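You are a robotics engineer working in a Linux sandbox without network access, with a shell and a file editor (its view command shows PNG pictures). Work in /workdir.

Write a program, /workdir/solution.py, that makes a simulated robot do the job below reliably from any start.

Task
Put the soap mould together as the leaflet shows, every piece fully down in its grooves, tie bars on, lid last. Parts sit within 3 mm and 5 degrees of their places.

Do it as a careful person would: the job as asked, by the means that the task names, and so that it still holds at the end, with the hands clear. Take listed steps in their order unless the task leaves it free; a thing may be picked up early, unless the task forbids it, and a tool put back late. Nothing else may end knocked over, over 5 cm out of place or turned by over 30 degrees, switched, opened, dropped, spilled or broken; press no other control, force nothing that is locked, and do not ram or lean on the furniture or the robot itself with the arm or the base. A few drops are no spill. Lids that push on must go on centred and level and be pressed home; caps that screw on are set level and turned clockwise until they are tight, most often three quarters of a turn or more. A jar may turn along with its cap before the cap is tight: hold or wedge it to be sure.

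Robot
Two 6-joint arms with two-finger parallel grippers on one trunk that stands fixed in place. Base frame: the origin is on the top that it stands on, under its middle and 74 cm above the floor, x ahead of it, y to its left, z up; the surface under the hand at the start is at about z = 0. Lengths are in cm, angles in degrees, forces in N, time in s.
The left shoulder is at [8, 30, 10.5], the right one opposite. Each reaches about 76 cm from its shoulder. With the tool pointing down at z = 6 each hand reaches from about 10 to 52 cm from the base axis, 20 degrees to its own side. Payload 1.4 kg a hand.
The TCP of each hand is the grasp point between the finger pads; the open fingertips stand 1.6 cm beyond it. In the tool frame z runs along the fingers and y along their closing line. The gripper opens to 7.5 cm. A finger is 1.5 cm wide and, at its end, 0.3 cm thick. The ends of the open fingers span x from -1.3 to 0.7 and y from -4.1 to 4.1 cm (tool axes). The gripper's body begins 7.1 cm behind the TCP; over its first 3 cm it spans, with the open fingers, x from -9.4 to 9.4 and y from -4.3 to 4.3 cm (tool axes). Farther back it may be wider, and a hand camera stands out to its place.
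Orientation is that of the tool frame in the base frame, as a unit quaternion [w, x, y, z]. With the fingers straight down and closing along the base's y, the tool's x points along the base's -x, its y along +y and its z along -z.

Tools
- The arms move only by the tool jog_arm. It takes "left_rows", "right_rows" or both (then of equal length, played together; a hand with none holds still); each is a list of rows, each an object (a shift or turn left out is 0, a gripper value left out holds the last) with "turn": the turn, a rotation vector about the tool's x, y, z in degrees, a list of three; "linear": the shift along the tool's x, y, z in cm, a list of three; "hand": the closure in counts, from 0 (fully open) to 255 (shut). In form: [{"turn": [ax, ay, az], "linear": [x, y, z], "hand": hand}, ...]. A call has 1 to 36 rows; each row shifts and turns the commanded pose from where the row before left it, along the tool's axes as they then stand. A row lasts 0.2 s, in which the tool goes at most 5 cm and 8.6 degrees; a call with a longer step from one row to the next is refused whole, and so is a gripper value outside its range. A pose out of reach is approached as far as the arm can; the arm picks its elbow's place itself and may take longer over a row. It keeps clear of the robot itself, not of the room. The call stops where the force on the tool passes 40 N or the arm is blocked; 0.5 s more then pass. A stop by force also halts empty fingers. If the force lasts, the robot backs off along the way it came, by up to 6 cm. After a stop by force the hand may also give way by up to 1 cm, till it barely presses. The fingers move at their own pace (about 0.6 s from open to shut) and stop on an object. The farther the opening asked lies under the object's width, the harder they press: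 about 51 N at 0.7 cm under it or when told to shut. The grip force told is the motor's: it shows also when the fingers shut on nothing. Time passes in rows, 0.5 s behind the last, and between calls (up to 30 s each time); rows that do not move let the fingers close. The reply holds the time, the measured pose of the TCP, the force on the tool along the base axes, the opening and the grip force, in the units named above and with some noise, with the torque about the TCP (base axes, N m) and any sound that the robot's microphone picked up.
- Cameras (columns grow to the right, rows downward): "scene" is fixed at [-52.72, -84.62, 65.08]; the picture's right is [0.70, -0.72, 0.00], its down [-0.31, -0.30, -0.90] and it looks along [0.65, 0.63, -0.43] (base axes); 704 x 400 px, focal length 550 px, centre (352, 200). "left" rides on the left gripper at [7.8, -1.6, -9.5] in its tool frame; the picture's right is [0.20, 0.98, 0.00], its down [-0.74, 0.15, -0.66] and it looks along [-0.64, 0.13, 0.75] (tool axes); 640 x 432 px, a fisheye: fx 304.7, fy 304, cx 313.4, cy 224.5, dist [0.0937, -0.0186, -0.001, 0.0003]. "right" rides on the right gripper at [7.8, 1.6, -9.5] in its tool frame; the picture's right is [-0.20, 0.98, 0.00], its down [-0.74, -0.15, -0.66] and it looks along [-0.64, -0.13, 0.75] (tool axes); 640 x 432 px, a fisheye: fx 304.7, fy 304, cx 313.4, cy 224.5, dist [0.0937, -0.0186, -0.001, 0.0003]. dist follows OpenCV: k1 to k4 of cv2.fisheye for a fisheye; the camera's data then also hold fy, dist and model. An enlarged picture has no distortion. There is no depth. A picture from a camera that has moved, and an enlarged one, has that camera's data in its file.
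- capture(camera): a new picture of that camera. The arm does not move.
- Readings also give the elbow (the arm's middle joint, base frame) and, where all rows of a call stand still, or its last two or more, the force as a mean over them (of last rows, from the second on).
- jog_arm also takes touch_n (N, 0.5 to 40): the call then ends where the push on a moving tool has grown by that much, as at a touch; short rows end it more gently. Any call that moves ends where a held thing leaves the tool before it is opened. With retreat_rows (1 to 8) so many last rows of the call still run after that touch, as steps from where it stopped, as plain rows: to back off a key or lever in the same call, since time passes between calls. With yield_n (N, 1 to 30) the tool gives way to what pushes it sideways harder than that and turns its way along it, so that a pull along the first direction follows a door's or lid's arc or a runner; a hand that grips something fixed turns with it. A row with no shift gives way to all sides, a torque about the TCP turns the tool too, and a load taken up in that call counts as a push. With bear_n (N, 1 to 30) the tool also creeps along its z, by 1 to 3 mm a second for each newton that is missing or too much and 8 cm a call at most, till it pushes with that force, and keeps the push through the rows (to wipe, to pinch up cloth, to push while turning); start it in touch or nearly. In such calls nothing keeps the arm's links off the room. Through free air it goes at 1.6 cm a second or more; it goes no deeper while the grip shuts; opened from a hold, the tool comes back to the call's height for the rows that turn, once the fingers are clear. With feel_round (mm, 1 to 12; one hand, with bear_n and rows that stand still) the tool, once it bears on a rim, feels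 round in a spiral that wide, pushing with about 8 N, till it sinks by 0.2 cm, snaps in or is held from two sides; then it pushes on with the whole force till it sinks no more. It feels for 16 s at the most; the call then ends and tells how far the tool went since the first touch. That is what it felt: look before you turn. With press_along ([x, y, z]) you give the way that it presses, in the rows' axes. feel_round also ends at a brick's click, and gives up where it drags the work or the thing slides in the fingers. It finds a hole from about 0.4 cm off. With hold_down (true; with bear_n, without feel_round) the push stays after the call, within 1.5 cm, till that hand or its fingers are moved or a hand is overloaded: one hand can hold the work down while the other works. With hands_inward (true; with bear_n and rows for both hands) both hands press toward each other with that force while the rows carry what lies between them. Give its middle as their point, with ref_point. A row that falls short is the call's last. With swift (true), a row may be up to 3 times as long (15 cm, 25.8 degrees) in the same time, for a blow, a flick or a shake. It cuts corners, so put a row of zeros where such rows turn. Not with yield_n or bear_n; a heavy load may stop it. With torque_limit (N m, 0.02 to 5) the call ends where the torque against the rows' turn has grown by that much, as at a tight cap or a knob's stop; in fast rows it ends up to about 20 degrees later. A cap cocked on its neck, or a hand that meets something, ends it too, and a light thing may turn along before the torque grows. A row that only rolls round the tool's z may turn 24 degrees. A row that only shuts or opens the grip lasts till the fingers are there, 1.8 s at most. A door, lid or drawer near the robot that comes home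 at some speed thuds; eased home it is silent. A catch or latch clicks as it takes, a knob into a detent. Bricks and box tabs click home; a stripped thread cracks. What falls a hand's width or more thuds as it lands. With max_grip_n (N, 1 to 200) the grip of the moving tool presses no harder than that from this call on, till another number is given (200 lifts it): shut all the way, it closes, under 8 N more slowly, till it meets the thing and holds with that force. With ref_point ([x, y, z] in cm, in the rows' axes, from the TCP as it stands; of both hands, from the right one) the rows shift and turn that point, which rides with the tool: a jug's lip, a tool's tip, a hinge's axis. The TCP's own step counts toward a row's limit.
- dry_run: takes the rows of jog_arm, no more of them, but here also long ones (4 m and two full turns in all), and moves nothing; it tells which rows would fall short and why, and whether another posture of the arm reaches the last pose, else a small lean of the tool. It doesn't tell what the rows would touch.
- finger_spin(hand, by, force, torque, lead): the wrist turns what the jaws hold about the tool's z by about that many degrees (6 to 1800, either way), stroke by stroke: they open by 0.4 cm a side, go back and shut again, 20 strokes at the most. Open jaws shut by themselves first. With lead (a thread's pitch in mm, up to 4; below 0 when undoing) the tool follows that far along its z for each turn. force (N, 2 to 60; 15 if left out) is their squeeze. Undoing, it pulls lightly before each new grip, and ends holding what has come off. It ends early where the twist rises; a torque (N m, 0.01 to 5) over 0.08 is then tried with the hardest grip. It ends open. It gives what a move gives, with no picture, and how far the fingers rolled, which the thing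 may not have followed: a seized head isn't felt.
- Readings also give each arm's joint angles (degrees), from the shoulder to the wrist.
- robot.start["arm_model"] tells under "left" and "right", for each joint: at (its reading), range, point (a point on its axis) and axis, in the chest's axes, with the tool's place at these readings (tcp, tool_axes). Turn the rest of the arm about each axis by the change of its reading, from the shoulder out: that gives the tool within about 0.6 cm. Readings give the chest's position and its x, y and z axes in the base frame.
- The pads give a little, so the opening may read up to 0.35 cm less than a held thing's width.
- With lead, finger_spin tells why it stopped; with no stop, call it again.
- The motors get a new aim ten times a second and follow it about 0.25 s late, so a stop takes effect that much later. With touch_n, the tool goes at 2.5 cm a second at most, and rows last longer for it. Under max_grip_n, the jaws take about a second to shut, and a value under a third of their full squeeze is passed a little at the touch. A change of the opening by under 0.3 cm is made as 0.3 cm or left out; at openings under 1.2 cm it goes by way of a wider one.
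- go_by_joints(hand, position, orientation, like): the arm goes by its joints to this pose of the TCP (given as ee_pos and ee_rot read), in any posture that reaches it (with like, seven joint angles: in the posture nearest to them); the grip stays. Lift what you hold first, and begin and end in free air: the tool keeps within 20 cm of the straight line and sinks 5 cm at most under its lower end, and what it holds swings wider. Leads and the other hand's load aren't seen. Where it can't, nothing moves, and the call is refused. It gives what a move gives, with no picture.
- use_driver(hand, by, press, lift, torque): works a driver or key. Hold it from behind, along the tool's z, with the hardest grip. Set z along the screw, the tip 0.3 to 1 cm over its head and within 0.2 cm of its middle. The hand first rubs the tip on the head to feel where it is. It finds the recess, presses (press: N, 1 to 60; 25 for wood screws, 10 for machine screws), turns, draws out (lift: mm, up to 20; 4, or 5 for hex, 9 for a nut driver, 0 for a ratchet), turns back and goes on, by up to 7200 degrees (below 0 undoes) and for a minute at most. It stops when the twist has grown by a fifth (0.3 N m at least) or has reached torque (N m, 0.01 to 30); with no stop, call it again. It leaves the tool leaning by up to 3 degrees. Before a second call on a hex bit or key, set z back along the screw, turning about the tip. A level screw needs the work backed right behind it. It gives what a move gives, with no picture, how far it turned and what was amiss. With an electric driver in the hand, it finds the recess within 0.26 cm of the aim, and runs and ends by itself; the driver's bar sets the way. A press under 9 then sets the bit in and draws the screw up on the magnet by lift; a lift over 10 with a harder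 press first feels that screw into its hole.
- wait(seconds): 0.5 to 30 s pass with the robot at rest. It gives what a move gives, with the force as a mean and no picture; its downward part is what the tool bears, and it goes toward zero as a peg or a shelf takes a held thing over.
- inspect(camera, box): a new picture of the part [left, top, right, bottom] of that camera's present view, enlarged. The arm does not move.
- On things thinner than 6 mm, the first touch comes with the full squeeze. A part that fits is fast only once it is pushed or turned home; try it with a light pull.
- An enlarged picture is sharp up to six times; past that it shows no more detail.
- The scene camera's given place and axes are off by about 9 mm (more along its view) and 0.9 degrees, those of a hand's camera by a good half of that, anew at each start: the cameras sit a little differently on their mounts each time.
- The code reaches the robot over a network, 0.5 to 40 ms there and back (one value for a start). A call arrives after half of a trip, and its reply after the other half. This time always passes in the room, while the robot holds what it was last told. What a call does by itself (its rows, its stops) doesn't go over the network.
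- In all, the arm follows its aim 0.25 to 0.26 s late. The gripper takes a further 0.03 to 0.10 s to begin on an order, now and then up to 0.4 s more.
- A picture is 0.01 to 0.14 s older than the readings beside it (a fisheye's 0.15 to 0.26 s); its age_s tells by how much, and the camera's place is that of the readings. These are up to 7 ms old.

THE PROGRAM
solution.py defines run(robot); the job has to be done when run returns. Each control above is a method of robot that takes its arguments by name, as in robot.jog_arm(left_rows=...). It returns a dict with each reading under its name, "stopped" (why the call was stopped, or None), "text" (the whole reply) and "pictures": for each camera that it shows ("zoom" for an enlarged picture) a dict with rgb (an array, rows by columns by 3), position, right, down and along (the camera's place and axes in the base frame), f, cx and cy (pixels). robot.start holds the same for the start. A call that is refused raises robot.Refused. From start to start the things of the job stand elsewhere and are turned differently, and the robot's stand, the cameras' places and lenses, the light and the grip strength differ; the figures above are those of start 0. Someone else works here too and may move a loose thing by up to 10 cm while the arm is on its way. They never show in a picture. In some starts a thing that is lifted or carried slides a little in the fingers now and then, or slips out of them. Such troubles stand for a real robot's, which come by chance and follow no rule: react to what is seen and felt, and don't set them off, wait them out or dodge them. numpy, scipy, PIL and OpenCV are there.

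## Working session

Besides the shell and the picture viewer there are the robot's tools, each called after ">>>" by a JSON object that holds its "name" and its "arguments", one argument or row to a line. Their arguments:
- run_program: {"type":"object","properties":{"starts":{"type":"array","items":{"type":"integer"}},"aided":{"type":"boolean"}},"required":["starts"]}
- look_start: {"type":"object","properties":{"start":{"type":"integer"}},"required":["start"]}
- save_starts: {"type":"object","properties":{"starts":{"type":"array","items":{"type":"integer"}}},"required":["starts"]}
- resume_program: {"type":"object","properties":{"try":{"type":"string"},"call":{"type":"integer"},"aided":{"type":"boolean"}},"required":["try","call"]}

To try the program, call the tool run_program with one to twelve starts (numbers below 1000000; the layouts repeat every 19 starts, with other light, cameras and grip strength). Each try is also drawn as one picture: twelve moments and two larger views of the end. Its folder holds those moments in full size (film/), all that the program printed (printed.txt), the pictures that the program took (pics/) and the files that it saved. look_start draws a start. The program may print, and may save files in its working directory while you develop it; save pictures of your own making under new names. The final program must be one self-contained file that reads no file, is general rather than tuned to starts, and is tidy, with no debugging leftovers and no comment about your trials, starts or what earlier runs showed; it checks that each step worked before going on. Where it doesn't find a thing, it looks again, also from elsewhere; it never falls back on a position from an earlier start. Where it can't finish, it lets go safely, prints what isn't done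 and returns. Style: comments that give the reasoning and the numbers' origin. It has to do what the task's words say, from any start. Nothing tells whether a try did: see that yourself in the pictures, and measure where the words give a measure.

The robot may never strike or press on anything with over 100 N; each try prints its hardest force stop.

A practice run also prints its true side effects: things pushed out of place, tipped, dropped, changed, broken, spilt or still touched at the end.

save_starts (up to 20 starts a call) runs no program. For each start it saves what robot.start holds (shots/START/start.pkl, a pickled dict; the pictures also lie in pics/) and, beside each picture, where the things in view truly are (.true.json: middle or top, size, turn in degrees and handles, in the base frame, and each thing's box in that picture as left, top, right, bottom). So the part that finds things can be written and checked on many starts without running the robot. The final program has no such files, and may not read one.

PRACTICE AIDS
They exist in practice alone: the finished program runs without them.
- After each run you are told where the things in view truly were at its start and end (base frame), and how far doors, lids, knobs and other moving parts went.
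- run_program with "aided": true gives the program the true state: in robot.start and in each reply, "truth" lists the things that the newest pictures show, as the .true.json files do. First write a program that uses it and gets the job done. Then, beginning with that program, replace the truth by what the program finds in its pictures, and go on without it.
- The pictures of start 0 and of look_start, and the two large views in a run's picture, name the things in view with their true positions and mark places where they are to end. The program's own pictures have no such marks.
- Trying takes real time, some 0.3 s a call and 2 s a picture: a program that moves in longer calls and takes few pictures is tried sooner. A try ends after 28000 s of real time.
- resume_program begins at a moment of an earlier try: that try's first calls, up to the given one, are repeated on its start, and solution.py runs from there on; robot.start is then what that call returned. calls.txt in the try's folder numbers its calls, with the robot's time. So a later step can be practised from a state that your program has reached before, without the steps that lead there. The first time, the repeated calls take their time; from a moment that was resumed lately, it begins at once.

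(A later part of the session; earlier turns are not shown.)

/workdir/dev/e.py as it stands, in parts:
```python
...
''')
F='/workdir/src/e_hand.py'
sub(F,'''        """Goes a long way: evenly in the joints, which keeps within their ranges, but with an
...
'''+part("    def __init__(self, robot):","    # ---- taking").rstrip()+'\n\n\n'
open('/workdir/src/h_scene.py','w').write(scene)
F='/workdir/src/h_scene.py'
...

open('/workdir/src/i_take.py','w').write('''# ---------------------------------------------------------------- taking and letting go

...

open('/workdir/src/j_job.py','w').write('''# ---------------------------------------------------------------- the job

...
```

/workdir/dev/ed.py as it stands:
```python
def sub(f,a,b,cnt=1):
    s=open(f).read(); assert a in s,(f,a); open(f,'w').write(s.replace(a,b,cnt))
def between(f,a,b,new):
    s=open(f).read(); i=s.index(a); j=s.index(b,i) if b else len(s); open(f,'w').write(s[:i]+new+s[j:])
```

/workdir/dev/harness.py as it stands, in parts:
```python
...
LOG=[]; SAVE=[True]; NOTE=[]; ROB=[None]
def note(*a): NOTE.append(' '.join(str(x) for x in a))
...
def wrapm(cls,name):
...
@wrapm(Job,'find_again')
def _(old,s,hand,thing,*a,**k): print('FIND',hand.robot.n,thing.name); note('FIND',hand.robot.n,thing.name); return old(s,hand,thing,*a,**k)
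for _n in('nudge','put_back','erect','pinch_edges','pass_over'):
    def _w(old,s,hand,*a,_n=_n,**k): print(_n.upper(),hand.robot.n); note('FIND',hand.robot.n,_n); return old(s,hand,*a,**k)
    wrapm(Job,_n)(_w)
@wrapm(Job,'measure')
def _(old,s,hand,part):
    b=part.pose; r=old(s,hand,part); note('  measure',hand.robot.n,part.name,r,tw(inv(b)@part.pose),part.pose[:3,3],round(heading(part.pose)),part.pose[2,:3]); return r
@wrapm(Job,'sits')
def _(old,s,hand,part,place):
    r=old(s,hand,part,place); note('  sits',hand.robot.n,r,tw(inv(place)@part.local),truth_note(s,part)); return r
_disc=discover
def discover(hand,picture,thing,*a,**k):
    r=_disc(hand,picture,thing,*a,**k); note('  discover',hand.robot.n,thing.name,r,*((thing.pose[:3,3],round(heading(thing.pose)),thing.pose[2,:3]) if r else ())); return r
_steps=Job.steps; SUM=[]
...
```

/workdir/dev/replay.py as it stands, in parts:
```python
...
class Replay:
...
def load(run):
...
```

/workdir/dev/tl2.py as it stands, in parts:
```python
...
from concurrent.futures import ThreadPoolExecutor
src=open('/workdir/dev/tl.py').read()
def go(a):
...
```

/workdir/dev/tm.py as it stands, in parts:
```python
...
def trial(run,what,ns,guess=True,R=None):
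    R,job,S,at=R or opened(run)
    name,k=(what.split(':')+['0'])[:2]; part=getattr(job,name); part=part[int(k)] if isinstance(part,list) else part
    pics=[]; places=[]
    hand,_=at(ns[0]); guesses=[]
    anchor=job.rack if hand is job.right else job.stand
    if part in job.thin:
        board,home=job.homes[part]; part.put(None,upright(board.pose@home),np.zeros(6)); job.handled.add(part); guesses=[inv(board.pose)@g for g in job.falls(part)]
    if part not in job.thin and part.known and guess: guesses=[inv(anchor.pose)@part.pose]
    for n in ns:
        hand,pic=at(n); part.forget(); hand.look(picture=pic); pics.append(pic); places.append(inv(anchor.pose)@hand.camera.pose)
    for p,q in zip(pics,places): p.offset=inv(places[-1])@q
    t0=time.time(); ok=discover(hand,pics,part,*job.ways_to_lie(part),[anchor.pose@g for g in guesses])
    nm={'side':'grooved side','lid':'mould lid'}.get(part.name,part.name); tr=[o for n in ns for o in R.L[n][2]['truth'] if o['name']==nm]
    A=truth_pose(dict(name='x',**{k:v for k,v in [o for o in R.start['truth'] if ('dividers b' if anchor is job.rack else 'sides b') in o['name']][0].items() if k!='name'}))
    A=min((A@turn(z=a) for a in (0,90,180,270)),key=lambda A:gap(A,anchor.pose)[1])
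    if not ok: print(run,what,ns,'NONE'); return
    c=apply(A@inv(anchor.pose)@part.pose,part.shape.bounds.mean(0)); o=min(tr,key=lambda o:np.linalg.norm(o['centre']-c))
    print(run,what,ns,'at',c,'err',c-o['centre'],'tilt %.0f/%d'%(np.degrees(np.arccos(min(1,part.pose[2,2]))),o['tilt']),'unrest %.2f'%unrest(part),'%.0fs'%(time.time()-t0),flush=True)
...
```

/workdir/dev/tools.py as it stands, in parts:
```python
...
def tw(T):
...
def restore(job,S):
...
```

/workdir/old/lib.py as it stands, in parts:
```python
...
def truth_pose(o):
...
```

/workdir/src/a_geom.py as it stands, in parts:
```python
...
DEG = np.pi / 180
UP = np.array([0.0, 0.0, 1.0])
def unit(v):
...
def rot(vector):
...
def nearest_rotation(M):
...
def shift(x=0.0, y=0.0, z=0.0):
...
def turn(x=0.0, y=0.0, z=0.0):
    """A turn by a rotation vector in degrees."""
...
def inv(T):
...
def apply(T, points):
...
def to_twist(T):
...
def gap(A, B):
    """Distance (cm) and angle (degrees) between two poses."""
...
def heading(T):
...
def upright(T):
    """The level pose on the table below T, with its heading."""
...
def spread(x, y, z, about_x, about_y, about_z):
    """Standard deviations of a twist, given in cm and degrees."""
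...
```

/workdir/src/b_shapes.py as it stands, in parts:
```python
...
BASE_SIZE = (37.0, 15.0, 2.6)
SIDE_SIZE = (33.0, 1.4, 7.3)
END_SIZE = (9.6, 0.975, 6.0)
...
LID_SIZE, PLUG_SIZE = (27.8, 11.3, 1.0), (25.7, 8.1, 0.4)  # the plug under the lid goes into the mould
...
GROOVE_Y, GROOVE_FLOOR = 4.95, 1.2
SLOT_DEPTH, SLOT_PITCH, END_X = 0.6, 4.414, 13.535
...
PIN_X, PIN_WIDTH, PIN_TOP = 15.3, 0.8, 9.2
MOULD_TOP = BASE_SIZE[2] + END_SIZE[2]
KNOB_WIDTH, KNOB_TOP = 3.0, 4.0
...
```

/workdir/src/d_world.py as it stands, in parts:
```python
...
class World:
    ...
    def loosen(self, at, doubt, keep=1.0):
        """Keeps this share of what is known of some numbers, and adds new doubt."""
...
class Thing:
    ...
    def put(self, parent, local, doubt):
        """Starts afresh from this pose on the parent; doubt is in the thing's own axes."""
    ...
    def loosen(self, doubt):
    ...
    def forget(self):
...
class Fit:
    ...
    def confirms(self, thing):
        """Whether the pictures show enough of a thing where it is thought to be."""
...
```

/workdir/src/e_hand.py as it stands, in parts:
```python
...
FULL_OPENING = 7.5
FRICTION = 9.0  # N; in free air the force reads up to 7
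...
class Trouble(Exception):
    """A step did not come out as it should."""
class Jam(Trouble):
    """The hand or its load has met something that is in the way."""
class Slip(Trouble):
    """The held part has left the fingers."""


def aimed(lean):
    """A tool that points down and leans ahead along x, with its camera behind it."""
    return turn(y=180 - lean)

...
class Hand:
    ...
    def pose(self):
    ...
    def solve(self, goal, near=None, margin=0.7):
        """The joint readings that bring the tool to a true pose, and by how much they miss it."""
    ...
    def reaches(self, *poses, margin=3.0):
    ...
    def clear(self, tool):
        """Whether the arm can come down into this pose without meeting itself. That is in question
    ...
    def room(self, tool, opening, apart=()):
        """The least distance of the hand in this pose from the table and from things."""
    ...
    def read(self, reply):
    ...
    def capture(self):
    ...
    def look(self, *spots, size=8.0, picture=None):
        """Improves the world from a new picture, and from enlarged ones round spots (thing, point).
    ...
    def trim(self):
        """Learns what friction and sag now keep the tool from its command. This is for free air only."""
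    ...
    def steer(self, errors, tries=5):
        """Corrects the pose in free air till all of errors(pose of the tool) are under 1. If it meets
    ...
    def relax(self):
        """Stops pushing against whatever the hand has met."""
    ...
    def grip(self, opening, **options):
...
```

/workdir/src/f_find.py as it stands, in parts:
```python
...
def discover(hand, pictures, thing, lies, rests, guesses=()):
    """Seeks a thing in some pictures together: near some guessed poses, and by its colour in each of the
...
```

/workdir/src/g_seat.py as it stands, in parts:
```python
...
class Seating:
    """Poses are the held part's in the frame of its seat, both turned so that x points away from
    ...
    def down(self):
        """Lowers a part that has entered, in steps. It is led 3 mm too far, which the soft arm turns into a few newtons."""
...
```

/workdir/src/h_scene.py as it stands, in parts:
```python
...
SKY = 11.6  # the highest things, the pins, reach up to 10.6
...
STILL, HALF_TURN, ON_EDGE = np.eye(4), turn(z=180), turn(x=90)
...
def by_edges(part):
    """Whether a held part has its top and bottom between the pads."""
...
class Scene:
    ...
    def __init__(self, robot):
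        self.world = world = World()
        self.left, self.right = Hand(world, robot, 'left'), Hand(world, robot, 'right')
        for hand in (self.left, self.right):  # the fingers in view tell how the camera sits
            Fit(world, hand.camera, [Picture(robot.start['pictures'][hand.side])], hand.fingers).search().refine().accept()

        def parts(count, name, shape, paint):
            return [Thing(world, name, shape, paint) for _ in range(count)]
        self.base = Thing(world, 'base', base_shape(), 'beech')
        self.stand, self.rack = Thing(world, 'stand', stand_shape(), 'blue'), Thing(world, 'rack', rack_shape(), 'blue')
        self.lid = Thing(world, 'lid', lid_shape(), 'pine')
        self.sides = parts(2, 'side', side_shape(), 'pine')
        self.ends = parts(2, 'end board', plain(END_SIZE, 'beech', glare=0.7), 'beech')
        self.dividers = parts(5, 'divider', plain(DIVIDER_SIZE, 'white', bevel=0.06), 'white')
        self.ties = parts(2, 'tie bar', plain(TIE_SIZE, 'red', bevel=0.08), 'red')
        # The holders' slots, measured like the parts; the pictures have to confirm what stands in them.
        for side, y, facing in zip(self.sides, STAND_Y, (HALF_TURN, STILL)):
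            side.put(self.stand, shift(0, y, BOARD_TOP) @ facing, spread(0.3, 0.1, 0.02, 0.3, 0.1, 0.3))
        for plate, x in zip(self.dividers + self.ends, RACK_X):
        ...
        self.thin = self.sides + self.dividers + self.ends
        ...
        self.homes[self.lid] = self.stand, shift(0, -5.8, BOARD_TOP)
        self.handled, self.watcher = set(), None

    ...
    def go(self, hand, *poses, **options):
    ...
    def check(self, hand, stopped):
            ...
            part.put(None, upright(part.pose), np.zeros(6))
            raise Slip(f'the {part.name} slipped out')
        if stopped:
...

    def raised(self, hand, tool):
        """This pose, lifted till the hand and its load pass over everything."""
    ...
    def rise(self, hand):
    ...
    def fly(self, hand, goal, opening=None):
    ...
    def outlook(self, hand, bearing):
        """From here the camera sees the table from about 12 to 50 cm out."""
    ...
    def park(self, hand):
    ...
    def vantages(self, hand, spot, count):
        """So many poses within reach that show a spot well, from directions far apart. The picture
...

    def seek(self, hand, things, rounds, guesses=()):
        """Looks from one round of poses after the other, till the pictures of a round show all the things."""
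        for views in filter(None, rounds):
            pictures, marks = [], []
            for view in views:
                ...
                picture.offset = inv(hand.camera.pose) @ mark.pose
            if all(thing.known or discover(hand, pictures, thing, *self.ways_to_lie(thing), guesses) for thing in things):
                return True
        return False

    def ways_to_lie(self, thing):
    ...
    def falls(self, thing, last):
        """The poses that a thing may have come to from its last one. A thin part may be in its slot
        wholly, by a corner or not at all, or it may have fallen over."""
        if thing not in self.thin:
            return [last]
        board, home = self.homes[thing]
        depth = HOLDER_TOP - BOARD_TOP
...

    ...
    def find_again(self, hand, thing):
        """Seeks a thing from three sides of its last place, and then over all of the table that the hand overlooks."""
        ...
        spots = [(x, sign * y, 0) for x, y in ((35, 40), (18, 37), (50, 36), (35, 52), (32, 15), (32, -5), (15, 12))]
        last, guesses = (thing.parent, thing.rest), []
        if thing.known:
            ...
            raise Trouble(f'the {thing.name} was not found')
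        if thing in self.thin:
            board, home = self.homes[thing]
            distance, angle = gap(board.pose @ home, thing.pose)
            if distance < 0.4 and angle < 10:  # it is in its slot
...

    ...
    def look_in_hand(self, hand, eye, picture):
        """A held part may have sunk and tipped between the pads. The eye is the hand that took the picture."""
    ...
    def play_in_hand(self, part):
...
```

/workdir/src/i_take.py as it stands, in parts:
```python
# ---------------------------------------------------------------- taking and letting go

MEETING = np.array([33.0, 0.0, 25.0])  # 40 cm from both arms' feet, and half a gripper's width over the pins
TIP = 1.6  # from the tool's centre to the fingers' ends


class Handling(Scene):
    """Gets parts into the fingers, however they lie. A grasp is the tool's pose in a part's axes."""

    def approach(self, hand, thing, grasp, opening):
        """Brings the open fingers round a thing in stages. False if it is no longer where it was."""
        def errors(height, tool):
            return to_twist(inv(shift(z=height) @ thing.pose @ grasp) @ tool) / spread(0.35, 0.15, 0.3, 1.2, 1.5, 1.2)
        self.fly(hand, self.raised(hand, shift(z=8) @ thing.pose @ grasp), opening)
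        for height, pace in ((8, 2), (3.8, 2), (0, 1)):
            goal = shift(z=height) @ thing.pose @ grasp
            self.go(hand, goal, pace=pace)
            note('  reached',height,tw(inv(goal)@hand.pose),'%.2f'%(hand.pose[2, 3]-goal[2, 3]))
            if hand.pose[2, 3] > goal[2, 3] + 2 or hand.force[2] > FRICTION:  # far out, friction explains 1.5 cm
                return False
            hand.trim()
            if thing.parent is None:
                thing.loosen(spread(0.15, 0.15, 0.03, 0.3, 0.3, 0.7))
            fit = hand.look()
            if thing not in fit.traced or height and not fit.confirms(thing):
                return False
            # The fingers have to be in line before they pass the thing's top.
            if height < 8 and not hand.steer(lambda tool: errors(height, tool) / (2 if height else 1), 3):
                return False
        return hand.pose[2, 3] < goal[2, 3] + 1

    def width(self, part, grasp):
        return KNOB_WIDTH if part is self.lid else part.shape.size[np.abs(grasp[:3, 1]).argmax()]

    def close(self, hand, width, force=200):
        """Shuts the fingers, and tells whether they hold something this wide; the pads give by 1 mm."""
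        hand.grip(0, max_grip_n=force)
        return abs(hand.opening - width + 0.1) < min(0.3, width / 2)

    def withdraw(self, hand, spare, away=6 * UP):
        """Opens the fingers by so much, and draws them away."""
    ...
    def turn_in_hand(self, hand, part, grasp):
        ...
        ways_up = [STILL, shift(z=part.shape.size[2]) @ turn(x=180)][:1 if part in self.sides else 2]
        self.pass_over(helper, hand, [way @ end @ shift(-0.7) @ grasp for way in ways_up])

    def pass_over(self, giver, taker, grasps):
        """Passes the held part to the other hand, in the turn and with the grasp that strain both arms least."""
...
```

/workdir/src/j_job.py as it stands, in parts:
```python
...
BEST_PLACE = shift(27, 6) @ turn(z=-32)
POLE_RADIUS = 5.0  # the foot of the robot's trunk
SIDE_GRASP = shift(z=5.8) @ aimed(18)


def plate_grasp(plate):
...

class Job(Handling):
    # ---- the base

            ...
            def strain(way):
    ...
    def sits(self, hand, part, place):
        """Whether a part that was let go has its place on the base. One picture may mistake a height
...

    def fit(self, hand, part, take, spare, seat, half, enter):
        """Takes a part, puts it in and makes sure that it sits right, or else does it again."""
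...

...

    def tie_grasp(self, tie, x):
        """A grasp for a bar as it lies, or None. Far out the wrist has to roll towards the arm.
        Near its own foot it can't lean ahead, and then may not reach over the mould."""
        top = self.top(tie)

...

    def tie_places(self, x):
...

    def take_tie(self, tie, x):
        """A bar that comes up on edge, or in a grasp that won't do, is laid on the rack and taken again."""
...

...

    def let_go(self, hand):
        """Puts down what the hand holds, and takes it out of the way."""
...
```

```bash
cd /workdir && mkdir -p old/v028mid && cp src/*.py old/v028mid/ && cat > /tmp/e1.py <<'E'
import sys; sys.path.insert(0,'/workdir/dev')
from ed import *
H='/workdir/src/h_scene.py'; I='/workdir/src/i_take.py'; J='/workdir/src/j_job.py'; W='/workdir/src/e_hand.py'
sub(H,'''    def seek(self, hand, things, rounds, guesses=()):
        """Looks from one round of poses after the other, till the pictures of a round show all the things."""
''','''    def seek(self, hand, things, rounds, last=None):
        """Looks from one round of poses after the other, till the pictures of a round show all the things."""
''')
sub(H,'''            if all(thing.known or discover(hand, pictures, thing, *self.ways_to_lie(thing), guesses) for thing in things):
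''','''            if all(thing.known or discover(hand, pictures, thing, *self.ways_to_lie(thing), self.falls(thing, last))
                   for thing in things):
''')
sub(H,'''        if thing not in self.thin:
            return [last]
''','''        if last is None or thing not in self.thin:
            return [] if last is None else [last]
''')
between(H,'''        last, guesses = (thing.parent, thing.rest), []''','''        if thing in self.thin:
            board, home = self.homes[thing]
            distance''','''        before, last = (thing.parent, thing.rest), None
        if thing.known:
            last = thing.pose
            spots.insert(0, apply(last, thing.shape.middle))
        for other in self.thin:  # what fell may have tipped its neighbours in their slots
            other.loosen(spread(0.03, 0.05, 0, 3, 0, 0.3) * (thing in self.thin and other.parent in (self.stand, self.rack)))
        thing.forget()
        if not self.seek(hand, [thing], (self.vantages(hand, spot, 3) for spot in spots), last):
            thing.put(*before, np.zeros(6))  # good enough for letting go
            raise Trouble(f'the {thing.name} was not found')
''')
sub(H,'''            raise Slip(f'the {part.name} slipped out')''','''            raise Slip(part)''')
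sub(W,'''    """The held part has left the fingers."""
''','''    """The held part has left the fingers."""

    def __init__(self, part):
        super().__init__(f'the {part.name} slipped out')
        self.part = part
''')
open(I,'w').write('''# ---------------------------------------------------------------- taking and letting go

MEETING = np.array([33.0, 0.0, 25.0])  # 40 cm from both arms' feet, and half a gripper's width over the pins
TIP = 1.6  # from the tool's centre to the fingers' ends
SIDE_GRASP = shift(z=5.8) @ aimed(18)


def plate_grasp(plate):
    """Leaning well, so that the camera sees both lower corners and the wrist reaches over the mould."""
    return shift(z=plate.shape.size[2] - 1.6) @ aimed(33)


def over(thing, grasp, opening, height):
    """The tool's pose so high over a grasp. Open fingers come down along the faces that they are to pinch."""
    across = thing.pose[:3, np.abs(grasp[:3, 1]).argmax()] * (opening > 0)
    return pose(p=height * unit(UP - across[2] * across)) @ thing.pose @ grasp


def top_face(part):
    """The middle of the face of a lying part that is uppermost, in the part's axes."""
    lie = max((turn(x=angle) for angle in (0, 90, 180, 270)), key=lambda lie: (part.pose @ lie)[2, 2])
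    return shift(*part.shape.middle) @ lie @ shift(z=np.abs(lie[:3, 2]) @ part.shape.size / 2)


def lean_of(part):
    """How far a thin part has fallen over: 0 when it stands, 90 degrees either way when it lies."""
    return np.arcsin(np.clip(part.pose[2, 1], -1, 1)) / DEG


class Handling(Scene):
    """Gets parts into the fingers, however they lie. A grasp is the tool's pose in a part's axes."""

    def approach(self, hand, thing, grasp, opening):
        """Brings the open fingers round a thing in stages. False if it is no longer where it was."""
        def errors(height, tool):
            return to_twist(inv(over(thing, grasp, opening, height)) @ tool) / spread(0.35, 0.15, 0.3, 1.2, 1.5, 1.2)
        self.fly(hand, self.raised(hand, over(thing, grasp, opening, 8)), opening)
        for height, pace in ((8, 2), (3.8, 2), (0, 1)):
            goal = over(thing, grasp, opening, height)
            self.go(hand, goal, pace=pace)
            if hand.pose[2, 3] > goal[2, 3] + 2 or hand.force[2] > FRICTION:  # far out, friction explains 1.5 cm
                return False
            hand.trim()
            if thing.parent is None:
                thing.loosen(spread(0.15, 0.15, 0.03, 0.3, 0.3, 0.7))
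            fit = hand.look()
            if thing not in fit.traced or height and not fit.confirms(thing):
                return False
            # The fingers have to be in line before they pass the thing's top.
            if height < 8 and not hand.steer(lambda tool: errors(height, tool) / (2 if height else 1), 3):
                return False
        return hand.pose[2, 3] < goal[2, 3] + 1

    def width(self, part, grasp):
        return KNOB_WIDTH if part is self.lid else part.shape.size[np.abs(grasp[:3, 1]).argmax()]

    def close(self, hand, width, force=200):
        """Shuts the fingers, and tells whether they hold something this wide; the pads give by 1 mm."""
        hand.grip(0, max_grip_n=force)
        return abs(hand.opening - width + 0.1) < min(0.3, width / 2)

    def withdraw(self, hand, spare, away=6 * UP):
        """Opens the fingers by so much, and draws them away."""
        hand.held = None
        hand.relax()
        hand.grip(min(hand.opening + spare, FULL_OPENING))
        self.go(hand, pose(p=away) @ hand.pose)

    def pinch(self, hand, part, grasp, spare):
        """Tries to close the fingers on a part. By its edges, their ends go down on what it lies on."""
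        width, edges = self.width(part, grasp), part in self.thin and abs(grasp[2, 1]) > 0.7
        way = [shift(z=-0.9) @ part.pose @ grasp] * edges
        if width + 0.5 > FULL_OPENING:
            # They span a side with 2 mm to spare: one draws up to its edge, and the other swings down about that one.
            rolled = grasp @ shift(0, width / 2, TIP) @ turn(x=13) @ shift(0, -width / 2, -TIP)
            way = [part.pose @ tool @ shift(0, y, z) for tool, y, z in ((rolled, 0.8, 0.4), (rolled, -0.8, 0.4), (grasp, -1.1, 0.9))]
            grasp = rolled @ shift(y=0.8)
        before = part.pose
        if not self.approach(hand, part, grasp, min(width + spare, FULL_OPENING)):
            return False
        if way:
            self.go(hand, *[part.pose @ inv(before) @ tool for tool in way], pace=0.3)
        return self.close(hand, width, 15 if edges and part in self.dividers else 200)  # a divider is not to buckle

    def hold(self, hand, part):
        """Takes note that the fingers have a part. The pads square it up; along them it stays where it was."""
        local = inv(hand.pose) @ part.pose
        if part is not self.lid:
            across = max([*local[:3, :3].T, *-local[:3, :3].T], key=lambda axis: axis[1])
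            local = pose(rot(np.cross(across, (0, 1, 0)))) @ local
        local[1, 3] -= apply(local, part.shape.middle)[1]
        if part in self.dividers + self.ends and local[2, 2] > 0:  # a plate has no top or bottom
            local = local @ shift(z=part.shape.size[2]) @ turn(x=180)
        sure = part.parent in (self.stand, self.rack, self.base) or part in self.ties
        part.put(hand, local, np.zeros(6))
        part.loosen(spread(0.15, 0.08, 0.15, 0.7, 1.0, 0.7) if sure else self.play_in_hand(part) / 2)
        hand.held, hand.width, hand.gripped = part, hand.opening, local
        self.handled.add(part)

    def take(self, hand, parts, choose, spare):
        """Lifts one of some alike parts, with the grasp that choose(part) finds. One that has fallen waits
        for those that stand, as that makes room round it. If none can be gripped, a loose one is moved."""
        for attempt in range(10):
            parts = sorted(parts, key=lambda part: part.parent is None)
            part = next((part for part in parts if part.known and choose(part) is not None), parts[-1])
            if part.parent is None:
                self.find_again(hand, part)
            grasp = choose(part)
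            if grasp is not None and self.pinch(hand, part, grasp, spare):
                break
            if hand.squeeze > 5:
                self.withdraw(hand, 1.5)
            if part.parent is not None:
                self.find_again(hand, part if attempt or part.parent is self.base else part.parent)
            elif grasp is None:
                (self.erect if part in self.thin and 12 < abs(lean_of(part)) < 58 else self.nudge)(hand, part)
        else:
            raise Trouble(f'the {part.name} could not be gripped')
        # What stands in a slot is drawn straight out of it.
        stood, holder = part.pose, part.parent
        self.hold(hand, part)
        self.go(hand, shift(z=6.5 if holder is self.base else 2.5) @ (stood @ inv(part.local) if holder else hand.pose), pace=0.8)
        self.rise(hand)
        self.inspect(hand)

    def inspect(self, hand):
        picture = hand.capture()
        self.look_in_hand(hand, hand, picture)
        hand.look(picture=picture)

    def release(self, hand, spare, away=6 * UP):
        """Lets go of the held part where it is."""
        hand.held.put(None, hand.held.pose, spread(0.3, 0.3, 0.3, 2, 2, 2))
        self.withdraw(hand, spare, away)

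    def put_back(self, hand, lies=(STILL, HALF_TURN)):
        """Sets the held part down at its home, in the one of these turns that the hand reaches best."""
        part = hand.held
        board, home = self.homes[part]
        places = [board.pose @ home @ shift(*-apply(lie, part.shape.middle)[:2], -apply(lie, part.shape.corners)[:, 2].min()) @ lie
                  for lie in lies]
        place = min(places, key=lambda place: hand.solve(place @ inv(part.local), margin=5)[1])
        self.fly(hand, shift(z=3) @ place @ inv(part.local))
        self.inspect(hand)
        self.go(hand, *[shift(z=z) @ place @ inv(part.local) for z in (2.5, -0.3)], pace=0.5)
        self.release(hand, 1.2, -6 * hand.pose[:3, 2])

    def delivers(self, hand, grasp, places, margin=2.0):
        """Whether the hand can lower a part that it holds so into one of these places."""
        return any(hand.reaches(place @ grasp, shift(z=4) @ place @ grasp, margin=margin) for place in places)

    def best_grasp(self, hand, part, grasps, spare, places=()):
        """The first of these grasps with room for the hand to come down and to shut, that reaches the part
        and one of its places, or None."""
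        def fits(grasp, room):
            width = spare and self.width(part, grasp)
            opening = min(width + spare, FULL_OPENING)
            tools = [over(part, grasp, opening, z) for z in (0, 2, 8)]
            stages = [(tool, opening) for tool in tools] + [(tools[0], width), (tools[0], (width + opening) / 2)]
            return (all(hand.room(*stage, [part]) > room for stage in stages)
                    and hand.reaches(*tools, shift(z=SKY + 2 - tools[0][2, 3]) @ tools[0])
                    and (not places or self.delivers(hand, grasp, places, 5.0))
                    and hand.clear(tools[0]))
        return next((grasp for room in (0.25, 0.05) for grasp in grasps if fits(grasp, room)), None)

    # ---- parts that lie where the fingers have no room

    def draw(self, hand, part, path, headings):
        """Presses on a part with the lowest corner of the shut fingers, and leads that along a path."""
        before = part.pose
        touches = [inv(before) @ pose(p=path[0] + 0.6 * UP) @ turn(z=angle) @ aimed(lean) @ shift(-0.7, 0, -TIP)
                   for lean in (20, 5, 35) for angle in headings]
        touch = self.best_grasp(hand, part, touches, 0)
        if touch is None:
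            raise Trouble(f'the {part.name} lies where the hand cannot take it')
        if self.approach(hand, part, touch, 0):
            tools = [pose(p=point - path[0] - 0.8 * UP) @ part.pose @ touch for point in path]
            self.go(hand, tools[0], pace=0.3)
            self.go(hand, *tools[1:], pace=0.3, bear_n=2)
            self.withdraw(hand, 0)

    def nudge(self, hand, part):
        """Draws a lying part 3 cm by its top: away from what is in the way, and to easier reach."""
        top = part.pose @ top_face(part)
        outline = apply(part.pose, part.shape.points[::10]) + 0.3 * UP
        ways = np.array([turn(z=heading(top) + angle)[:3, 0] for angle in range(0, 360, 30)])
        runs = np.cumprod([[self.world.room(outline + length * way, [part]) > -0.2 for length in np.arange(0.5, 5.1, 0.5)]
                           for way in ways], axis=1).sum(1) / 2
        out = (top[:3, 3] - hand.points[0]) * (1, 1, 0)
        wish = runs @ ways / len(ways) + (32 * unit(out) - out) / 15
        way = ways[np.argmax(ways @ wish + runs)]
        # The fingers come down behind the middle, so that it doesn't tip. The soft arm lags by a third of the way.
        self.draw(hand, part, top[:3, 3] + np.outer([-0.4, 4.1], way),
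                  np.arctan2(out[1], out[0]) / DEG + np.array([0, 45, -45, 90, -90]))
        part.put(None, pose(p=2.5 * way) @ part.pose, np.zeros(6))

    def erect(self, hand, part):
        """Draws a leaning part upright over its foot, by the upper corner of its top."""
        lean = lean_of(part)
        corner = (0, np.sign(lean) * (part.shape.size[1] / 2 - 0.15), part.shape.size[2])
        path = [apply(part.pose @ turn(x=-share * lean), corner) for share in np.linspace(0, 1, 6)]
        self.draw(hand, part, path, heading(part.pose) + np.array([0, 180]))

    # ---- sides and plates

    def usual_grasps(self, hand, part):
        """A plate is taken from whichever end is easier. A side has to keep the way that it faced in the stand."""
        if part in self.sides:
            board, home = self.homes[part]
            return [turn(z=180 * ((board.pose @ home)[0, 0] < 0)) @ SIDE_GRASP]
        return sorted((flip @ plate_grasp(part) for flip in (STILL, HALF_TURN)),
                      key=lambda grasp: hand.strain(upright(part.pose) @ grasp))

    def take_thin(self, hand, parts, spare):
        """Gets a side or a plate into its usual grasp; a shallower one has to do where something is in the
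        way. A part that lies is taken by its long edges first."""
        def choose(part):
            grasps = [shift(z=z) @ grasp for z in (0, 0.7, 1.4, 2) for grasp in self.usual_grasps(hand, part)]
            if abs(lean_of(part)) > 58:
                grasps = [top_face(part) @ flip @ shift(along, 0, 0.4 - part.shape.size[1]) @ aimed(lean) @ shift(z=-TIP)
                          for lean in (0, 10, -10, 20, -20) for along in (-2.5, -3.9, 0, 2.5, 3.9) for flip in (STILL, HALF_TURN)]
            return self.best_grasp(hand, part, grasps, spare)
        self.take(hand, parts, choose, spare)
        if by_edges(hand.held):
            self.turn_in_hand(hand, hand.held)

    def turn_in_hand(self, hand, part):
        """The other hand holds a side by its foot or a plate by one end, while this one changes from its edges to its faces."""
        helper = self.other(hand)
        end = min((STILL, HALF_TURN), key=lambda end: (inv(part.local @ end) @ shift(z=-9))[0, 3])
        if part in self.sides:
            borrowed, final = end @ shift(4, 0, 1.2), self.usual_grasps(hand, part)
        else:
            # The fingers keep 15 mm from the helper's; a plate may be taken either way up.
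            borrowed = end @ shift(*part.shape.middle) @ shift(part.shape.size[0] / 2 - 0.8) @ HALF_TURN @ aimed(90)
            final = [way @ flip @ shift(-0.7) @ plate_grasp(part) for flip in (STILL, HALF_TURN)
                     for way in (STILL, shift(z=part.shape.size[2]) @ turn(x=180))]
        self.pass_over(hand, helper, [borrowed, borrowed @ HALF_TURN])
        self.pass_over(helper, hand, [grasp for grasp in final if part in self.sides or grasp[0, 3] * inv(part.local)[0, 3] < 0])

'''+open('/workdir/old/v028mid/i_take.py').read().split('''        self.pass_over(helper, hand, [way @ end @ shift(-0.7) @ grasp for way in ways_up])

''')[1])
between(J,'SIDE_GRASP = ','class Job','\n\n')
sub(J,'''POLE_RADIUS = 5.0  # the foot of the robot's trunk


''','''POLE_RADIUS = 5.0  # the foot of the robot's trunk


''')
between(J,'    def fit(self, hand, part,','    def tie_grasp','''    def fit(self, hand, parts, take, spare, seat, half, enter):
        """Takes one of some alike parts, puts it in and makes sure that it sits right, or else does it again."""
        def on_base(part):
            return part.known and (np.abs(apply(inv(self.base.pose) @ part.pose, part.shape.middle)) < BASE_SIZE)[:2].all()
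        parts = [part for part in parts if part not in self.done]
        for attempt in range(5):
            try:
                if not hand.held:  # a part that lies wrongly on the mould is in the way of all others
                    take(hand, list(filter(on_base, parts)) or parts, spare)
                part, seating = hand.held, Seating(self, hand, seat, half, attempt)
                if not enter(seating):
                    raise Jam(f'the {part.name} would not go in')
                # A part that sticks is let go all the same: pulling it would bring the mould up with it.
                seating.down()
            except Jam as jam:
                print('Trying again:', jam)
                self.rise(hand)
                continue
            except Slip as slip:
                print('Trying again:', slip)
                self.park(self.other(hand))
                self.find_again(hand, slip.part)
                continue
            place = inv(self.base.pose) @ seat() @ seating.flip
            self.release(hand, spare)
            if self.sits(hand, part, place):
                return self.done.add(part)
            print(f'Trying again: the {part.name} does not sit right')
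        raise Trouble(f'the {parts[0].name} could not be put in')

    def fit_side(self):
        def groove():  # its slots have to face the middle
            return self.base.pose @ shift(0, -GROOVE_Y * np.sign(self.left.held.local[0, 0]), GROOVE_FLOOR)
        self.fit(self.left, self.sides, self.take_thin, 2.2, groove, SIDE_SIZE[0] / 2, seat_side)

    def fit_plate(self, plates, x):
        self.fit(self.right, plates, self.take_thin, 1.8, partial(self.across, x, BASE_SIZE[2]), END_SIZE[0] / 2, seat_plate)

''')
sub(J,"part.shape.middle)) < BASE_SIZE)[:2].all()","part.shape.middle)) < np.divide(BASE_SIZE, 2))[:2].all()")
sub(J,"top = self.top(tie)","top = top_face(tie)")
between(J,'    def take_tie(','    def let_go','''    def take_tie(self, x, hand, ties, spare):
        """A bar that comes up on edge, or in a grasp that won't do, is laid on the rack and taken again."""
        for _ in range(3):
            self.take(hand, ties, lambda tie: self.tie_grasp(tie, x), spare)
            tie = hand.held
            if not by_edges(tie) and self.delivers(hand, inv(tie.local), self.tie_places(x)):
                return
            # Let go 50 degrees over, a bar on edge is well past the 34 at which it balances.
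            lie = pose(nearest_rotation(np.rint(inv(upright(tie.pose)) @ tie.pose)[:3, :3]))
            rolls = (50, -50) if by_edges(tie) else (0,)
            self.put_back(hand, [flip @ turn(x=roll) @ lie for roll in rolls for flip in (STILL, HALF_TURN)])
            ties = [tie]
        raise Trouble('the tie bar could not be taken flat')

    def fit_tie(self, x):
        self.seek(self.right, self.ties, [[self.outlook(self.right, -12)]])
        self.fit(self.right, self.ties, partial(self.take_tie, x), 1.6, partial(self.across, x, MOULD_TOP), GROOVE_Y, seat_tie)

    def fit_lid(self):
        # Held crosswise, the lid leaves the camera a view of both tie bars. The fingertips go down to 3 mm over it.
        grasps = [flip @ turn(z=angle) @ shift(z=3.45) @ aimed(lean) for lean in (15, 25)
                  for angle in (-70, -50, -30, -10, 10, 30, 50, 70) for flip in (STILL, HALF_TURN)]

        def seat():
            return self.base.pose @ shift(z=MOULD_TOP - PLUG_SIZE[2])

        def take(hand, lids, spare):
            self.take(hand, lids, lambda lid: self.best_grasp(hand, lid, grasps, spare, [seat(), seat() @ HALF_TURN]), spare)
        self.fit(self.left, [self.lid], take, 3.0, seat, LID_SIZE[0] / 2, seat_lid)

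    def steps(self):
        """The leaflet's steps in their order, each with its name."""
        return [('finding the parts', self.survey), ('placing the base', self.bring_base),
                *[('side', self.fit_side)] * 2,
                ('clearing the left hand', partial(self.park, self.left)),
                *[('end board', partial(self.fit_plate, self.ends, x)) for x in (-END_X, END_X)],
                *[('divider', partial(self.fit_plate, self.dividers, k * SLOT_PITCH)) for k in range(-2, 3)],
                *[('tie bar', partial(self.fit_tie, x)) for x in (-PIN_X, PIN_X)],
                ('clearing the right hand', partial(self.park, self.right)),
                ('lid', self.fit_lid),
                *[(f'clearing the {hand.side} hand', partial(self.park, hand)) for hand in (self.left, self.right)]]

''')
sub(H,"self.handled, self.watcher = set(), None","self.handled, self.done, self.watcher = set(), set(), None")
E
python3 /tmp/e1.py && diff old/v027/i_take.py old/v028mid/i_take.py | head -80; grep -n "def measure" -A22 old/v027/h_scene.py
```

```text
19c19
<             if hand.pose[2, 3] > goal[2, 3] + (1.5 if height else 1.0):  # more than friction explains
---
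>             if hand.pose[2, 3] > goal[2, 3] + 2 or hand.force[2] > FRICTION:  # far out, friction explains 1.5 cm
27,29c27,30
<             if height < 8:  # the fingers have to be in line before they pass the thing's top
<                 hand.steer(lambda tool: errors(height, tool) / (2 if height else 1), 2)
<         return True
---
>             # The fingers have to be in line before they pass the thing's top.
>             if height < 8 and not hand.steer(lambda tool: errors(height, tool) / (2 if height else 1), 3):
>                 return False
>         return hand.pose[2, 3] < goal[2, 3] + 1
179:    def measure(self, hand, part):
180-        """One picture hardly tells a higher thing from a nearer one, so a loose part is looked at
181-        closely from two places. False if it is not there."""
182-        views = self.vantages(hand, apply(part.pose, part.shape.middle), 2)
183-        part.loosen(LOOSE)
184-        for view in views:
185-            self.fly(hand, self.raised(hand, view), FULL_OPENING)
186-            if not hand.look((part, part.shape.middle), size=part.shape.size[0] + 3).confirms(part):
187-                return False
188-        return True
189-
190-    def reconsider(self, hand, picture, part, guesses, doubt):
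191-        """Moves a part to the best of some guesses, if that fits the picture clearly better than
192-        its present pose does. It is fitted by itself, as the many edges behind it would drown that."""
193-        world = self.world
194-
195-        def attempt(guess):
196-            part.put(part.parent, guess, doubt)
197-            return Fit(world, hand.camera, [picture], [part]).search(tries=600).refine()
198-
199-        def merit(fit):
200-            share, count = fit.support()
201-            fit.undo()
```

```bash
cd /workdir && cat > /tmp/e2.py <<'E'
import sys; sys.path.insert(0,'/workdir/dev')
from ed import *
H='/workdir/src/h_scene.py'; I='/workdir/src/i_take.py'; J='/workdir/src/j_job.py'; D='/workdir/dev/harness.py'
between(I,"        way = [shift(z=-0.9) @ part.pose @ grasp] * edges","        return self.close(hand, width, 15",'''        way = [grasp] * edges
        if width + 0.5 > FULL_OPENING:
            # They span a side with 2 mm to spare: one draws up to its edge, and the other swings down about that one.
            rolled = grasp @ shift(0, width / 2, TIP) @ turn(x=13) @ shift(0, -width / 2, -TIP)
            grasp, way = rolled @ shift(y=0.8), [rolled @ shift(y=-0.8), grasp @ shift(y=-1.1)]
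        if not self.approach(hand, part, grasp, min(width + spare, FULL_OPENING)):
            return False
        if way:
            self.go(hand, *[part.pose @ tool for tool in way], shift(z=-0.9) @ part.pose @ way[-1], pace=0.3)
''')
sub(I,"end @ shift(4, 0, 1.2)","end @ shift(6, 0, 1.2)")
between(I,"        # The fingers come down behind the middle, so","        part.put(None, pose(p=2.5","""        # The fingers come down behind the middle, so that it doesn't tip, or ahead of the lid's knob.
        start = top[:3, 3] + (4.2 if part is self.lid else -0.4) * way
        self.draw(hand, part, [start, start + 4.5 * way],  # the soft arm lags by a third of that
                  np.arctan2(out[1], out[0]) / DEG + np.array([0, 45, -45, 90, -90]))
""")
sub(D,"'erect','pinch_edges','pass_over'","'erect','pass_over'")
between(D,"@wrapm(Job,'measure')","@wrapm(Job,'sits')",'''@wrapm(Job,'best_grasp')
def _(old,s,hand,part,grasps,*a,**k):
    r=old(s,hand,part,grasps,*a,**k); i=[j for j,g in enumerate(grasps) if g is r]; note('  best',hand.robot.n,part.name,i,'of',len(grasps),'lean %.0f'%lean_of(part))
    return r
''')
sub(D,"def _(old,s,hand,thing,*a,**k): print('FIND',hand.robot.n,thing.name); note('FIND',hand.robot.n,thing.name); return old(s,hand,thing,*a,**k)",
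"""def _(old,s,hand,thing,*a,**k):
    n=hand.robot.n; t=time.process_time(); note('FIND',n,thing.name); b=thing.pose if thing.known else np.eye(4); r=old(s,hand,thing,*a,**k)
    note('  found',tw(inv(b)@thing.pose),'cpu %.0f'%(time.process_time()-t),truth_err(s,hand,thing,n))
    if thing in s.thin+[s.base,s.rack,s.stand] or hand.robot.n-n>13 or gap(b,thing.pose)[0]>1.5: print('FIND',n,hand.robot.n,thing.name,thing.parent is not None,'lean %.0f'%lean_of(thing),truth_err(s,hand,thing,n))
    return r
def truth_err(job,hand,part,n):
    nm={'side':'grooved side','lid':'mould lid'}.get(part.name,part.name); tr=[o for _,_,r in LOG[n:] for o in r.get('truth',[]) if o['name']==nm]
    anchor=job.rack if hand is job.right else job.stand
    A=[o for o in ROB[0].start.get('truth',[]) if ('dividers b' if anchor is job.rack else 'sides b') in o['name']]
    if not tr or not A or not anchor.known: return ''
    A=truth_pose(dict(A[0],name='x')); A=min((A@turn(z=a) for a in (0,90,180,270)),key=lambda A:gap(A,anchor.pose)[1])
    c=apply(A@inv(anchor.pose)@part.pose,part.shape.bounds.mean(0)); o=min(tr,key=lambda o:np.linalg.norm(o['centre']-c))
    return 'err %s tilt %.0f/%d'%(c-o['centre'],np.degrees(np.arccos(min(1,part.pose[2,2]))),o['tilt'])""")
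sub('/workdir/dev/tm.py',"part.put(None,upright(board.pose@home),np.zeros(6)); job.handled.add(part); guesses=[inv(board.pose)@g for g in job.falls(part)]","part.forget(); job.handled.add(part); guesses=[inv(board.pose)@g for g in job.falls(part,upright(board.pose@home))]")
E
python3 /tmp/e2.py && cat > dev/tg.py <<'E'
# standing grasps in all layouts
from lib import *
import glob
class Dry(Fake):
    def dry_run(s,**k): return {'text':''}
for n in range(19):
    run=sorted(glob.glob('/workdir/runs/02[0-7]_start%d'%n))
    if not run: print(n,'no run'); continue
    run=os.path.basename(run[-1]); R=Replay(run); job=Job(Dry(R.start)); S=pickle.load(open(R.dir+'/snaps.pkl','rb'))
    ks=sorted(S); 
    for k in ks:
        try: restore(job,S[k])
        except Exception as e: print(e); break
        if job.rack.known and job.stand.known: break
    out=[]
    t0=time.time()
    for hand,parts,spare in ((job.left,job.sides,2.2),(job.right,job.ends+job.dividers,1.8)):
        for part in parts:
            G=[shift(z=z)@g for z in (0,.7,1.4,2) for g in job.usual_grasps(hand,part)]
            r=job.best_grasp(hand,part,G,spare); out.append(([j for j,g in enumerate(G) if g is r]+[None])[0])
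            part.forget()
    print(run,out,'%.1fs'%(time.time()-t0),'stand',round(heading(job.stand.pose)),'rack',round(heading(job.rack.pose)),flush=True)
E
cd dev && OMP_NUM_THREADS=1 python3 tg.py
```

```text
026_start0 [0, 0, 0, None, 0, 0, 0, 0, 0] 0.4s stand 0 rack -1
1 no run
023_start2 [0, 0, None, None, None, 0, 0, 0, 0] 0.7s stand 3 rack 0
023_start3 [0, 0, 0, None, 0, 0, 0, 0, 0] 0.4s stand 6 rack -1
023_start4 [0, 0, None, None, 0, 0, 0, 0, 0] 0.6s stand -6 rack 0
024_start5 [0, 0, None, None, None, 0, 0, 0, 0] 0.7s stand -8 rack 0
022_start6 [0, 0, 0, None, 0, 0, 0, 0, 0] 0.4s stand -6 rack 0
026_start7 [0, 0, 0, None, 0, 0, 0, 0, 0] 0.4s stand 1 rack 2
026_start8 [0, 0, 0, None, 0, 0, 0, 0, 0] 0.4s stand 1 rack 1
027_start9 [0, 0, None, None, None, 0, 0, 0, None] 0.9s stand -2 rack 0
024_start10 [0, 0, None, None, None, 0, 0, 0, 0] 0.7s stand -3 rack 3
027_start11 [0, 0, 0, None, 0, 0, 0, 0, 0] 0.4s stand 3 rack -1
026_start12 [0, 0, 0, 0, 0, 0, 0, 0, 0] 0.2s stand 5 rack -5
027_start13 [0, 0, None, None, 0, 0, 0, 0, 0] 0.6s stand -4 rack -2
027_start14 [0, 0, 0, None, 0, 0, 0, 0, 0] 0.4s stand -1 rack 0
026_start15 [0, 0, 0, None, 0, 0, 0, 0, 0] 0.4s stand -1 rack -2
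027_start16 [0, 0, None, None, None, 0, 0, 0, None] 0.8s stand 10 rack -1
027_start17 [0, 0, 0, 0, 0, 0, 0, 0, 0] 0.2s stand 3 rack -4
026_start18 [0, 0, None, None, None, 0, 0, 0, None] 0.8s stand 8 rack 0
```

```bash
cd /workdir/dev && cat > /tmp/tg2.py <<'E'
import sys; sys.path.insert(0,'/workdir/dev')
from lib import *
class Dry(Fake):
    def dry_run(s,**k): return {'text':''}
for run in ('027_start9','027_start16','026_start18','023_start2','026_start0'):
    R=Replay(run); job=Job(Dry(R.start)); S=pickle.load(open(R.dir+'/snaps.pkl','rb'))
    for k in sorted(S):
        restore(job,S[k])
        if job.rack.known and job.stand.known: break
    hand=job.right
    for part in job.ends+job.dividers:
        g=job.usual_grasps(hand,part)[0]; tools=[over(part,g,2,z) for z in (0,2,8)]; tools.append(shift(z=SKY+2-tools[0][2,3])@tools[0])
        print(run,part.name,part.pose[:2,3],'room',np.array([hand.room(t,part.shape.size[1]+1.8,[part]) for t in tools[:3]]),'miss3',np.array([hand.solve(t,margin=3)[1] for t in tools]),'miss.7',np.array([hand.solve(t)[1] for t in tools]),(hand.solve(tools[2])[0]/DEG).round())
        part.forget()
print(hand.limits/DEG)
E
OMP_NUM_THREADS=1 python3 /tmp/tg2.py
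```

```text
027_start9 end board [ 46.33 -31.38] room [1.   1.67 4.67] miss3 [0.   0.   1.01 0.92] miss.7 [0.   0.   0.63 0.54] [  5.  30.  65.  87. 122.  96.]
027_start9 end board [ 50.92 -31.35] room [1.07 3.07 7.02] miss3 [0.   0.   2.12 2.04] miss.7 [0.   0.   1.81 1.73] [  4.  39.  53.  87. 122.  94.]
027_start9 divider [ 23.3  -31.46] room [0.52 2.12 4.68] miss3 [0.   0.   0.63 0.83] miss.7 [0.   0.   0.02 0.22] [ 11. -19. 120.  87. 122. 105.]
027_start9 divider [ 27.9  -31.44] room [0.52 2.05 4.69] miss3 [0. 0. 0. 0.] miss.7 [0. 0. 0. 0.] [  9.  -9. 113.  84. 122. 103.]
027_start9 divider [ 32.44 -31.43] room [0.52 2.22 4.68] miss3 [0. 0. 0. 0.] miss.7 [0. 0. 0. 0.] [  7.   0. 104.  82. 122. 101.]
027_start9 divider [ 37.12 -31.41] room [0.52 2.12 4.67] miss3 [0. 0. 0. 0.] miss.7 [0. 0. 0. 0.] [  6.  11.  93.  82. 122.  99.]
027_start9 divider [ 41.72 -31.37] room [0.52 2.52 8.52] miss3 [0.   0.   0.   0.07] miss.7 [0. 0. 0. 0.] [  5.  21.  79.  85. 122.  98.]
027_start16 end board [ 47.33 -33.03] room [1.02 1.65 4.69] miss3 [0.   0.   1.22 1.15] miss.7 [0.   0.   0.86 0.79] [  2.  32.  62.  87. 121.  96.]
027_start16 end board [ 51.9  -33.18] room [1.06 3.06 6.98] miss3 [0.   0.31 2.39 2.33] miss.7 [0.   0.03 2.1  2.04] [  1.  41.  49.  87. 121.  93.]
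027_start16 divider [ 24.36 -32.43] room [0.52 2.11 4.68] miss3 [0.   0.   0.21 0.42] miss.7 [0. 0. 0. 0.] [  7. -16. 118.  86. 120. 104.]
027_start16 divider [ 28.96 -32.56] room [0.52 2.   4.7 ] miss3 [0. 0. 0. 0.] miss.7 [0. 0. 0. 0.] [  5.  -6. 110.  83. 120. 101.]
027_start16 divider [ 33.48 -32.67] room [0.51 2.26 4.67] miss3 [0. 0. 0. 0.] miss.7 [0. 0. 0. 0.] [  4.   3. 101.  81. 120. 100.]
027_start16 divider [ 38.17 -32.82] room [0.52 2.06 4.68] miss3 [0. 0. 0. 0.] miss.7 [0. 0. 0. 0.] [  3.  13.  89.  83. 120.  98.]
027_start16 divider [ 42.71 -32.93] room [0.52 2.52 8.52] miss3 [0.   0.   0.98 1.14] miss.7 [0.   0.   0.55 0.71] [ -14.   24.   75.   87.   56. -100.]
026_start18 end board [ 45.94 -30.97] room [1.02 1.69 4.69] miss3 [0.   0.   1.06 0.98] miss.7 [0.   0.   0.68 0.6 ] [  5.  30.  65.  87. 123.  94.]
026_start18 end board [ 50.55 -30.97] room [1.07 3.07 6.98] miss3 [0.   0.   2.14 2.07] miss.7 [0.   0.   1.83 1.75] [  4.  38.  53.  87. 123.  91.]
026_start18 divider [ 22.95 -31.19] room [0.52 2.1  4.69] miss3 [0.   0.   0.84 1.04] miss.7 [0.   0.   0.23 0.43] [ 12. -19. 120.  87. 122. 103.]
026_start18 divider [ 27.55 -31.16] room [0.51 2.1  4.69] miss3 [0. 0. 0. 0.] miss.7 [0. 0. 0. 0.] [ 10.  -9. 112.  84. 123. 101.]
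026_start18 divider [ 32.13 -31.11] room [0.51 2.17 4.68] miss3 [0. 0. 0. 0.] miss.7 [0. 0. 0. 0.] [  8.   1. 104.  82. 123.  99.]
026_start18 divider [ 36.74 -31.08] room [0.52 2.13 4.67] miss3 [0. 0. 0. 0.] miss.7 [0. 0. 0. 0.] [  7.  11.  93.  83. 123.  97.]
026_start18 divider [ 41.36 -31.04] room [0.52 2.52 8.52] miss3 [0.   0.   0.02 0.18] miss.7 [0. 0. 0. 0.] [  6.  21.  79.  85. 123.  96.]
023_start2 end board [ 44.5 -27.3] room [0.98 1.69 4.68] miss3 [0.   0.   0.16 0.08] miss.7 [0. 0. 0. 0.] [ -4.  29.  66.  86.  56. -91.]
023_start2 end board [ 49.1  -27.34] room [1.07 3.07 7.02] miss3 [0.   0.   1.3  1.23] miss.7 [0.   0.   0.99 0.91] [ -3.  38.  52.  87.  56. -90.]
023_start2 divider [ 21.49 -27.13] room [0.53 2.15 4.67] miss3 [0.   0.   0.   0.06] miss.7 [0. 0. 0. 0.] [ -8. -22. 121.  84.  56. -97.]
023_start2 divider [ 26.09 -27.17] room [0.52 2.14 4.67] miss3 [0. 0. 0. 0.] miss.7 [0. 0. 0. 0.] [ -6. -12. 114.  80.  56. -95.]
023_start2 divider [ 30.7  -27.21] room [0.53 2.12 4.68] miss3 [0. 0. 0. 0.] miss.7 [0. 0. 0. 0.] [ -5.  -2. 106.  78.  56. -94.]
023_start2 divider [ 35.29 -27.23] room [0.52 2.16 4.67] miss3 [0. 0. 0. 0.] miss.7 [0. 0. 0. 0.] [ -5.   7.  96.  78.  56. -92.]
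023_start2 divider [ 39.9  -27.28] room [0.53 2.53 8.53] miss3 [0. 0. 0. 0.] miss.7 [0. 0. 0. 0.] [ -4.  18.  83.  80.  56. -92.]
026_start0 end board [ 44.02 -22.18] room [0.95 1.68 4.68] miss3 [0. 0. 0. 0.] miss.7 [0. 0. 0. 0.] [  4.  29.  68.  81.  58. -82.]
026_start0 end board [ 48.61 -22.2 ] room [1.07 3.07 7.04] miss3 [0.   0.   0.54 0.47] miss.7 [0.   0.   0.24 0.17] [  4.  41.  48.  87.  58. -82.]
026_start0 divider [ 21.02 -21.84] room [0.52 2.14 4.68] miss3 [0. 0. 0. 0.] miss.7 [0. 0. 0. 0.] [ 10. -24. 123.  75.  58. -75.]
026_start0 divider [ 25.6  -21.91] room [0.53 2.15 4.69] miss3 [0. 0. 0. 0.] miss.7 [0. 0. 0. 0.] [  8. -14. 116.  73.  58. -77.]
026_start0 divider [ 30.23 -21.92] room [0.52 2.09 4.69] miss3 [0. 0. 0. 0.] miss.7 [0. 0. 0. 0.] [  7.  -4. 108.  71.  58. -79.]
026_start0 divider [ 34.76 -22.04] room [0.52 2.21 4.68] miss3 [0. 0. 0. 0.] miss.7 [0. 0. 0. 0.] [  6.   6.  98.  72.  58. -80.]
026_start0 divider [ 39.4  -22.09] room [0.52 2.52 8.52] miss3 [0. 0. 0. 0.] miss.7 [0. 0. 0. 0.] [  5.  17.  85.  75.  58. -81.]
[[-148.  -88.    2.  -88.    2. -118.]
 [ 173.  118.  175.   88.  178.  118.]]
```

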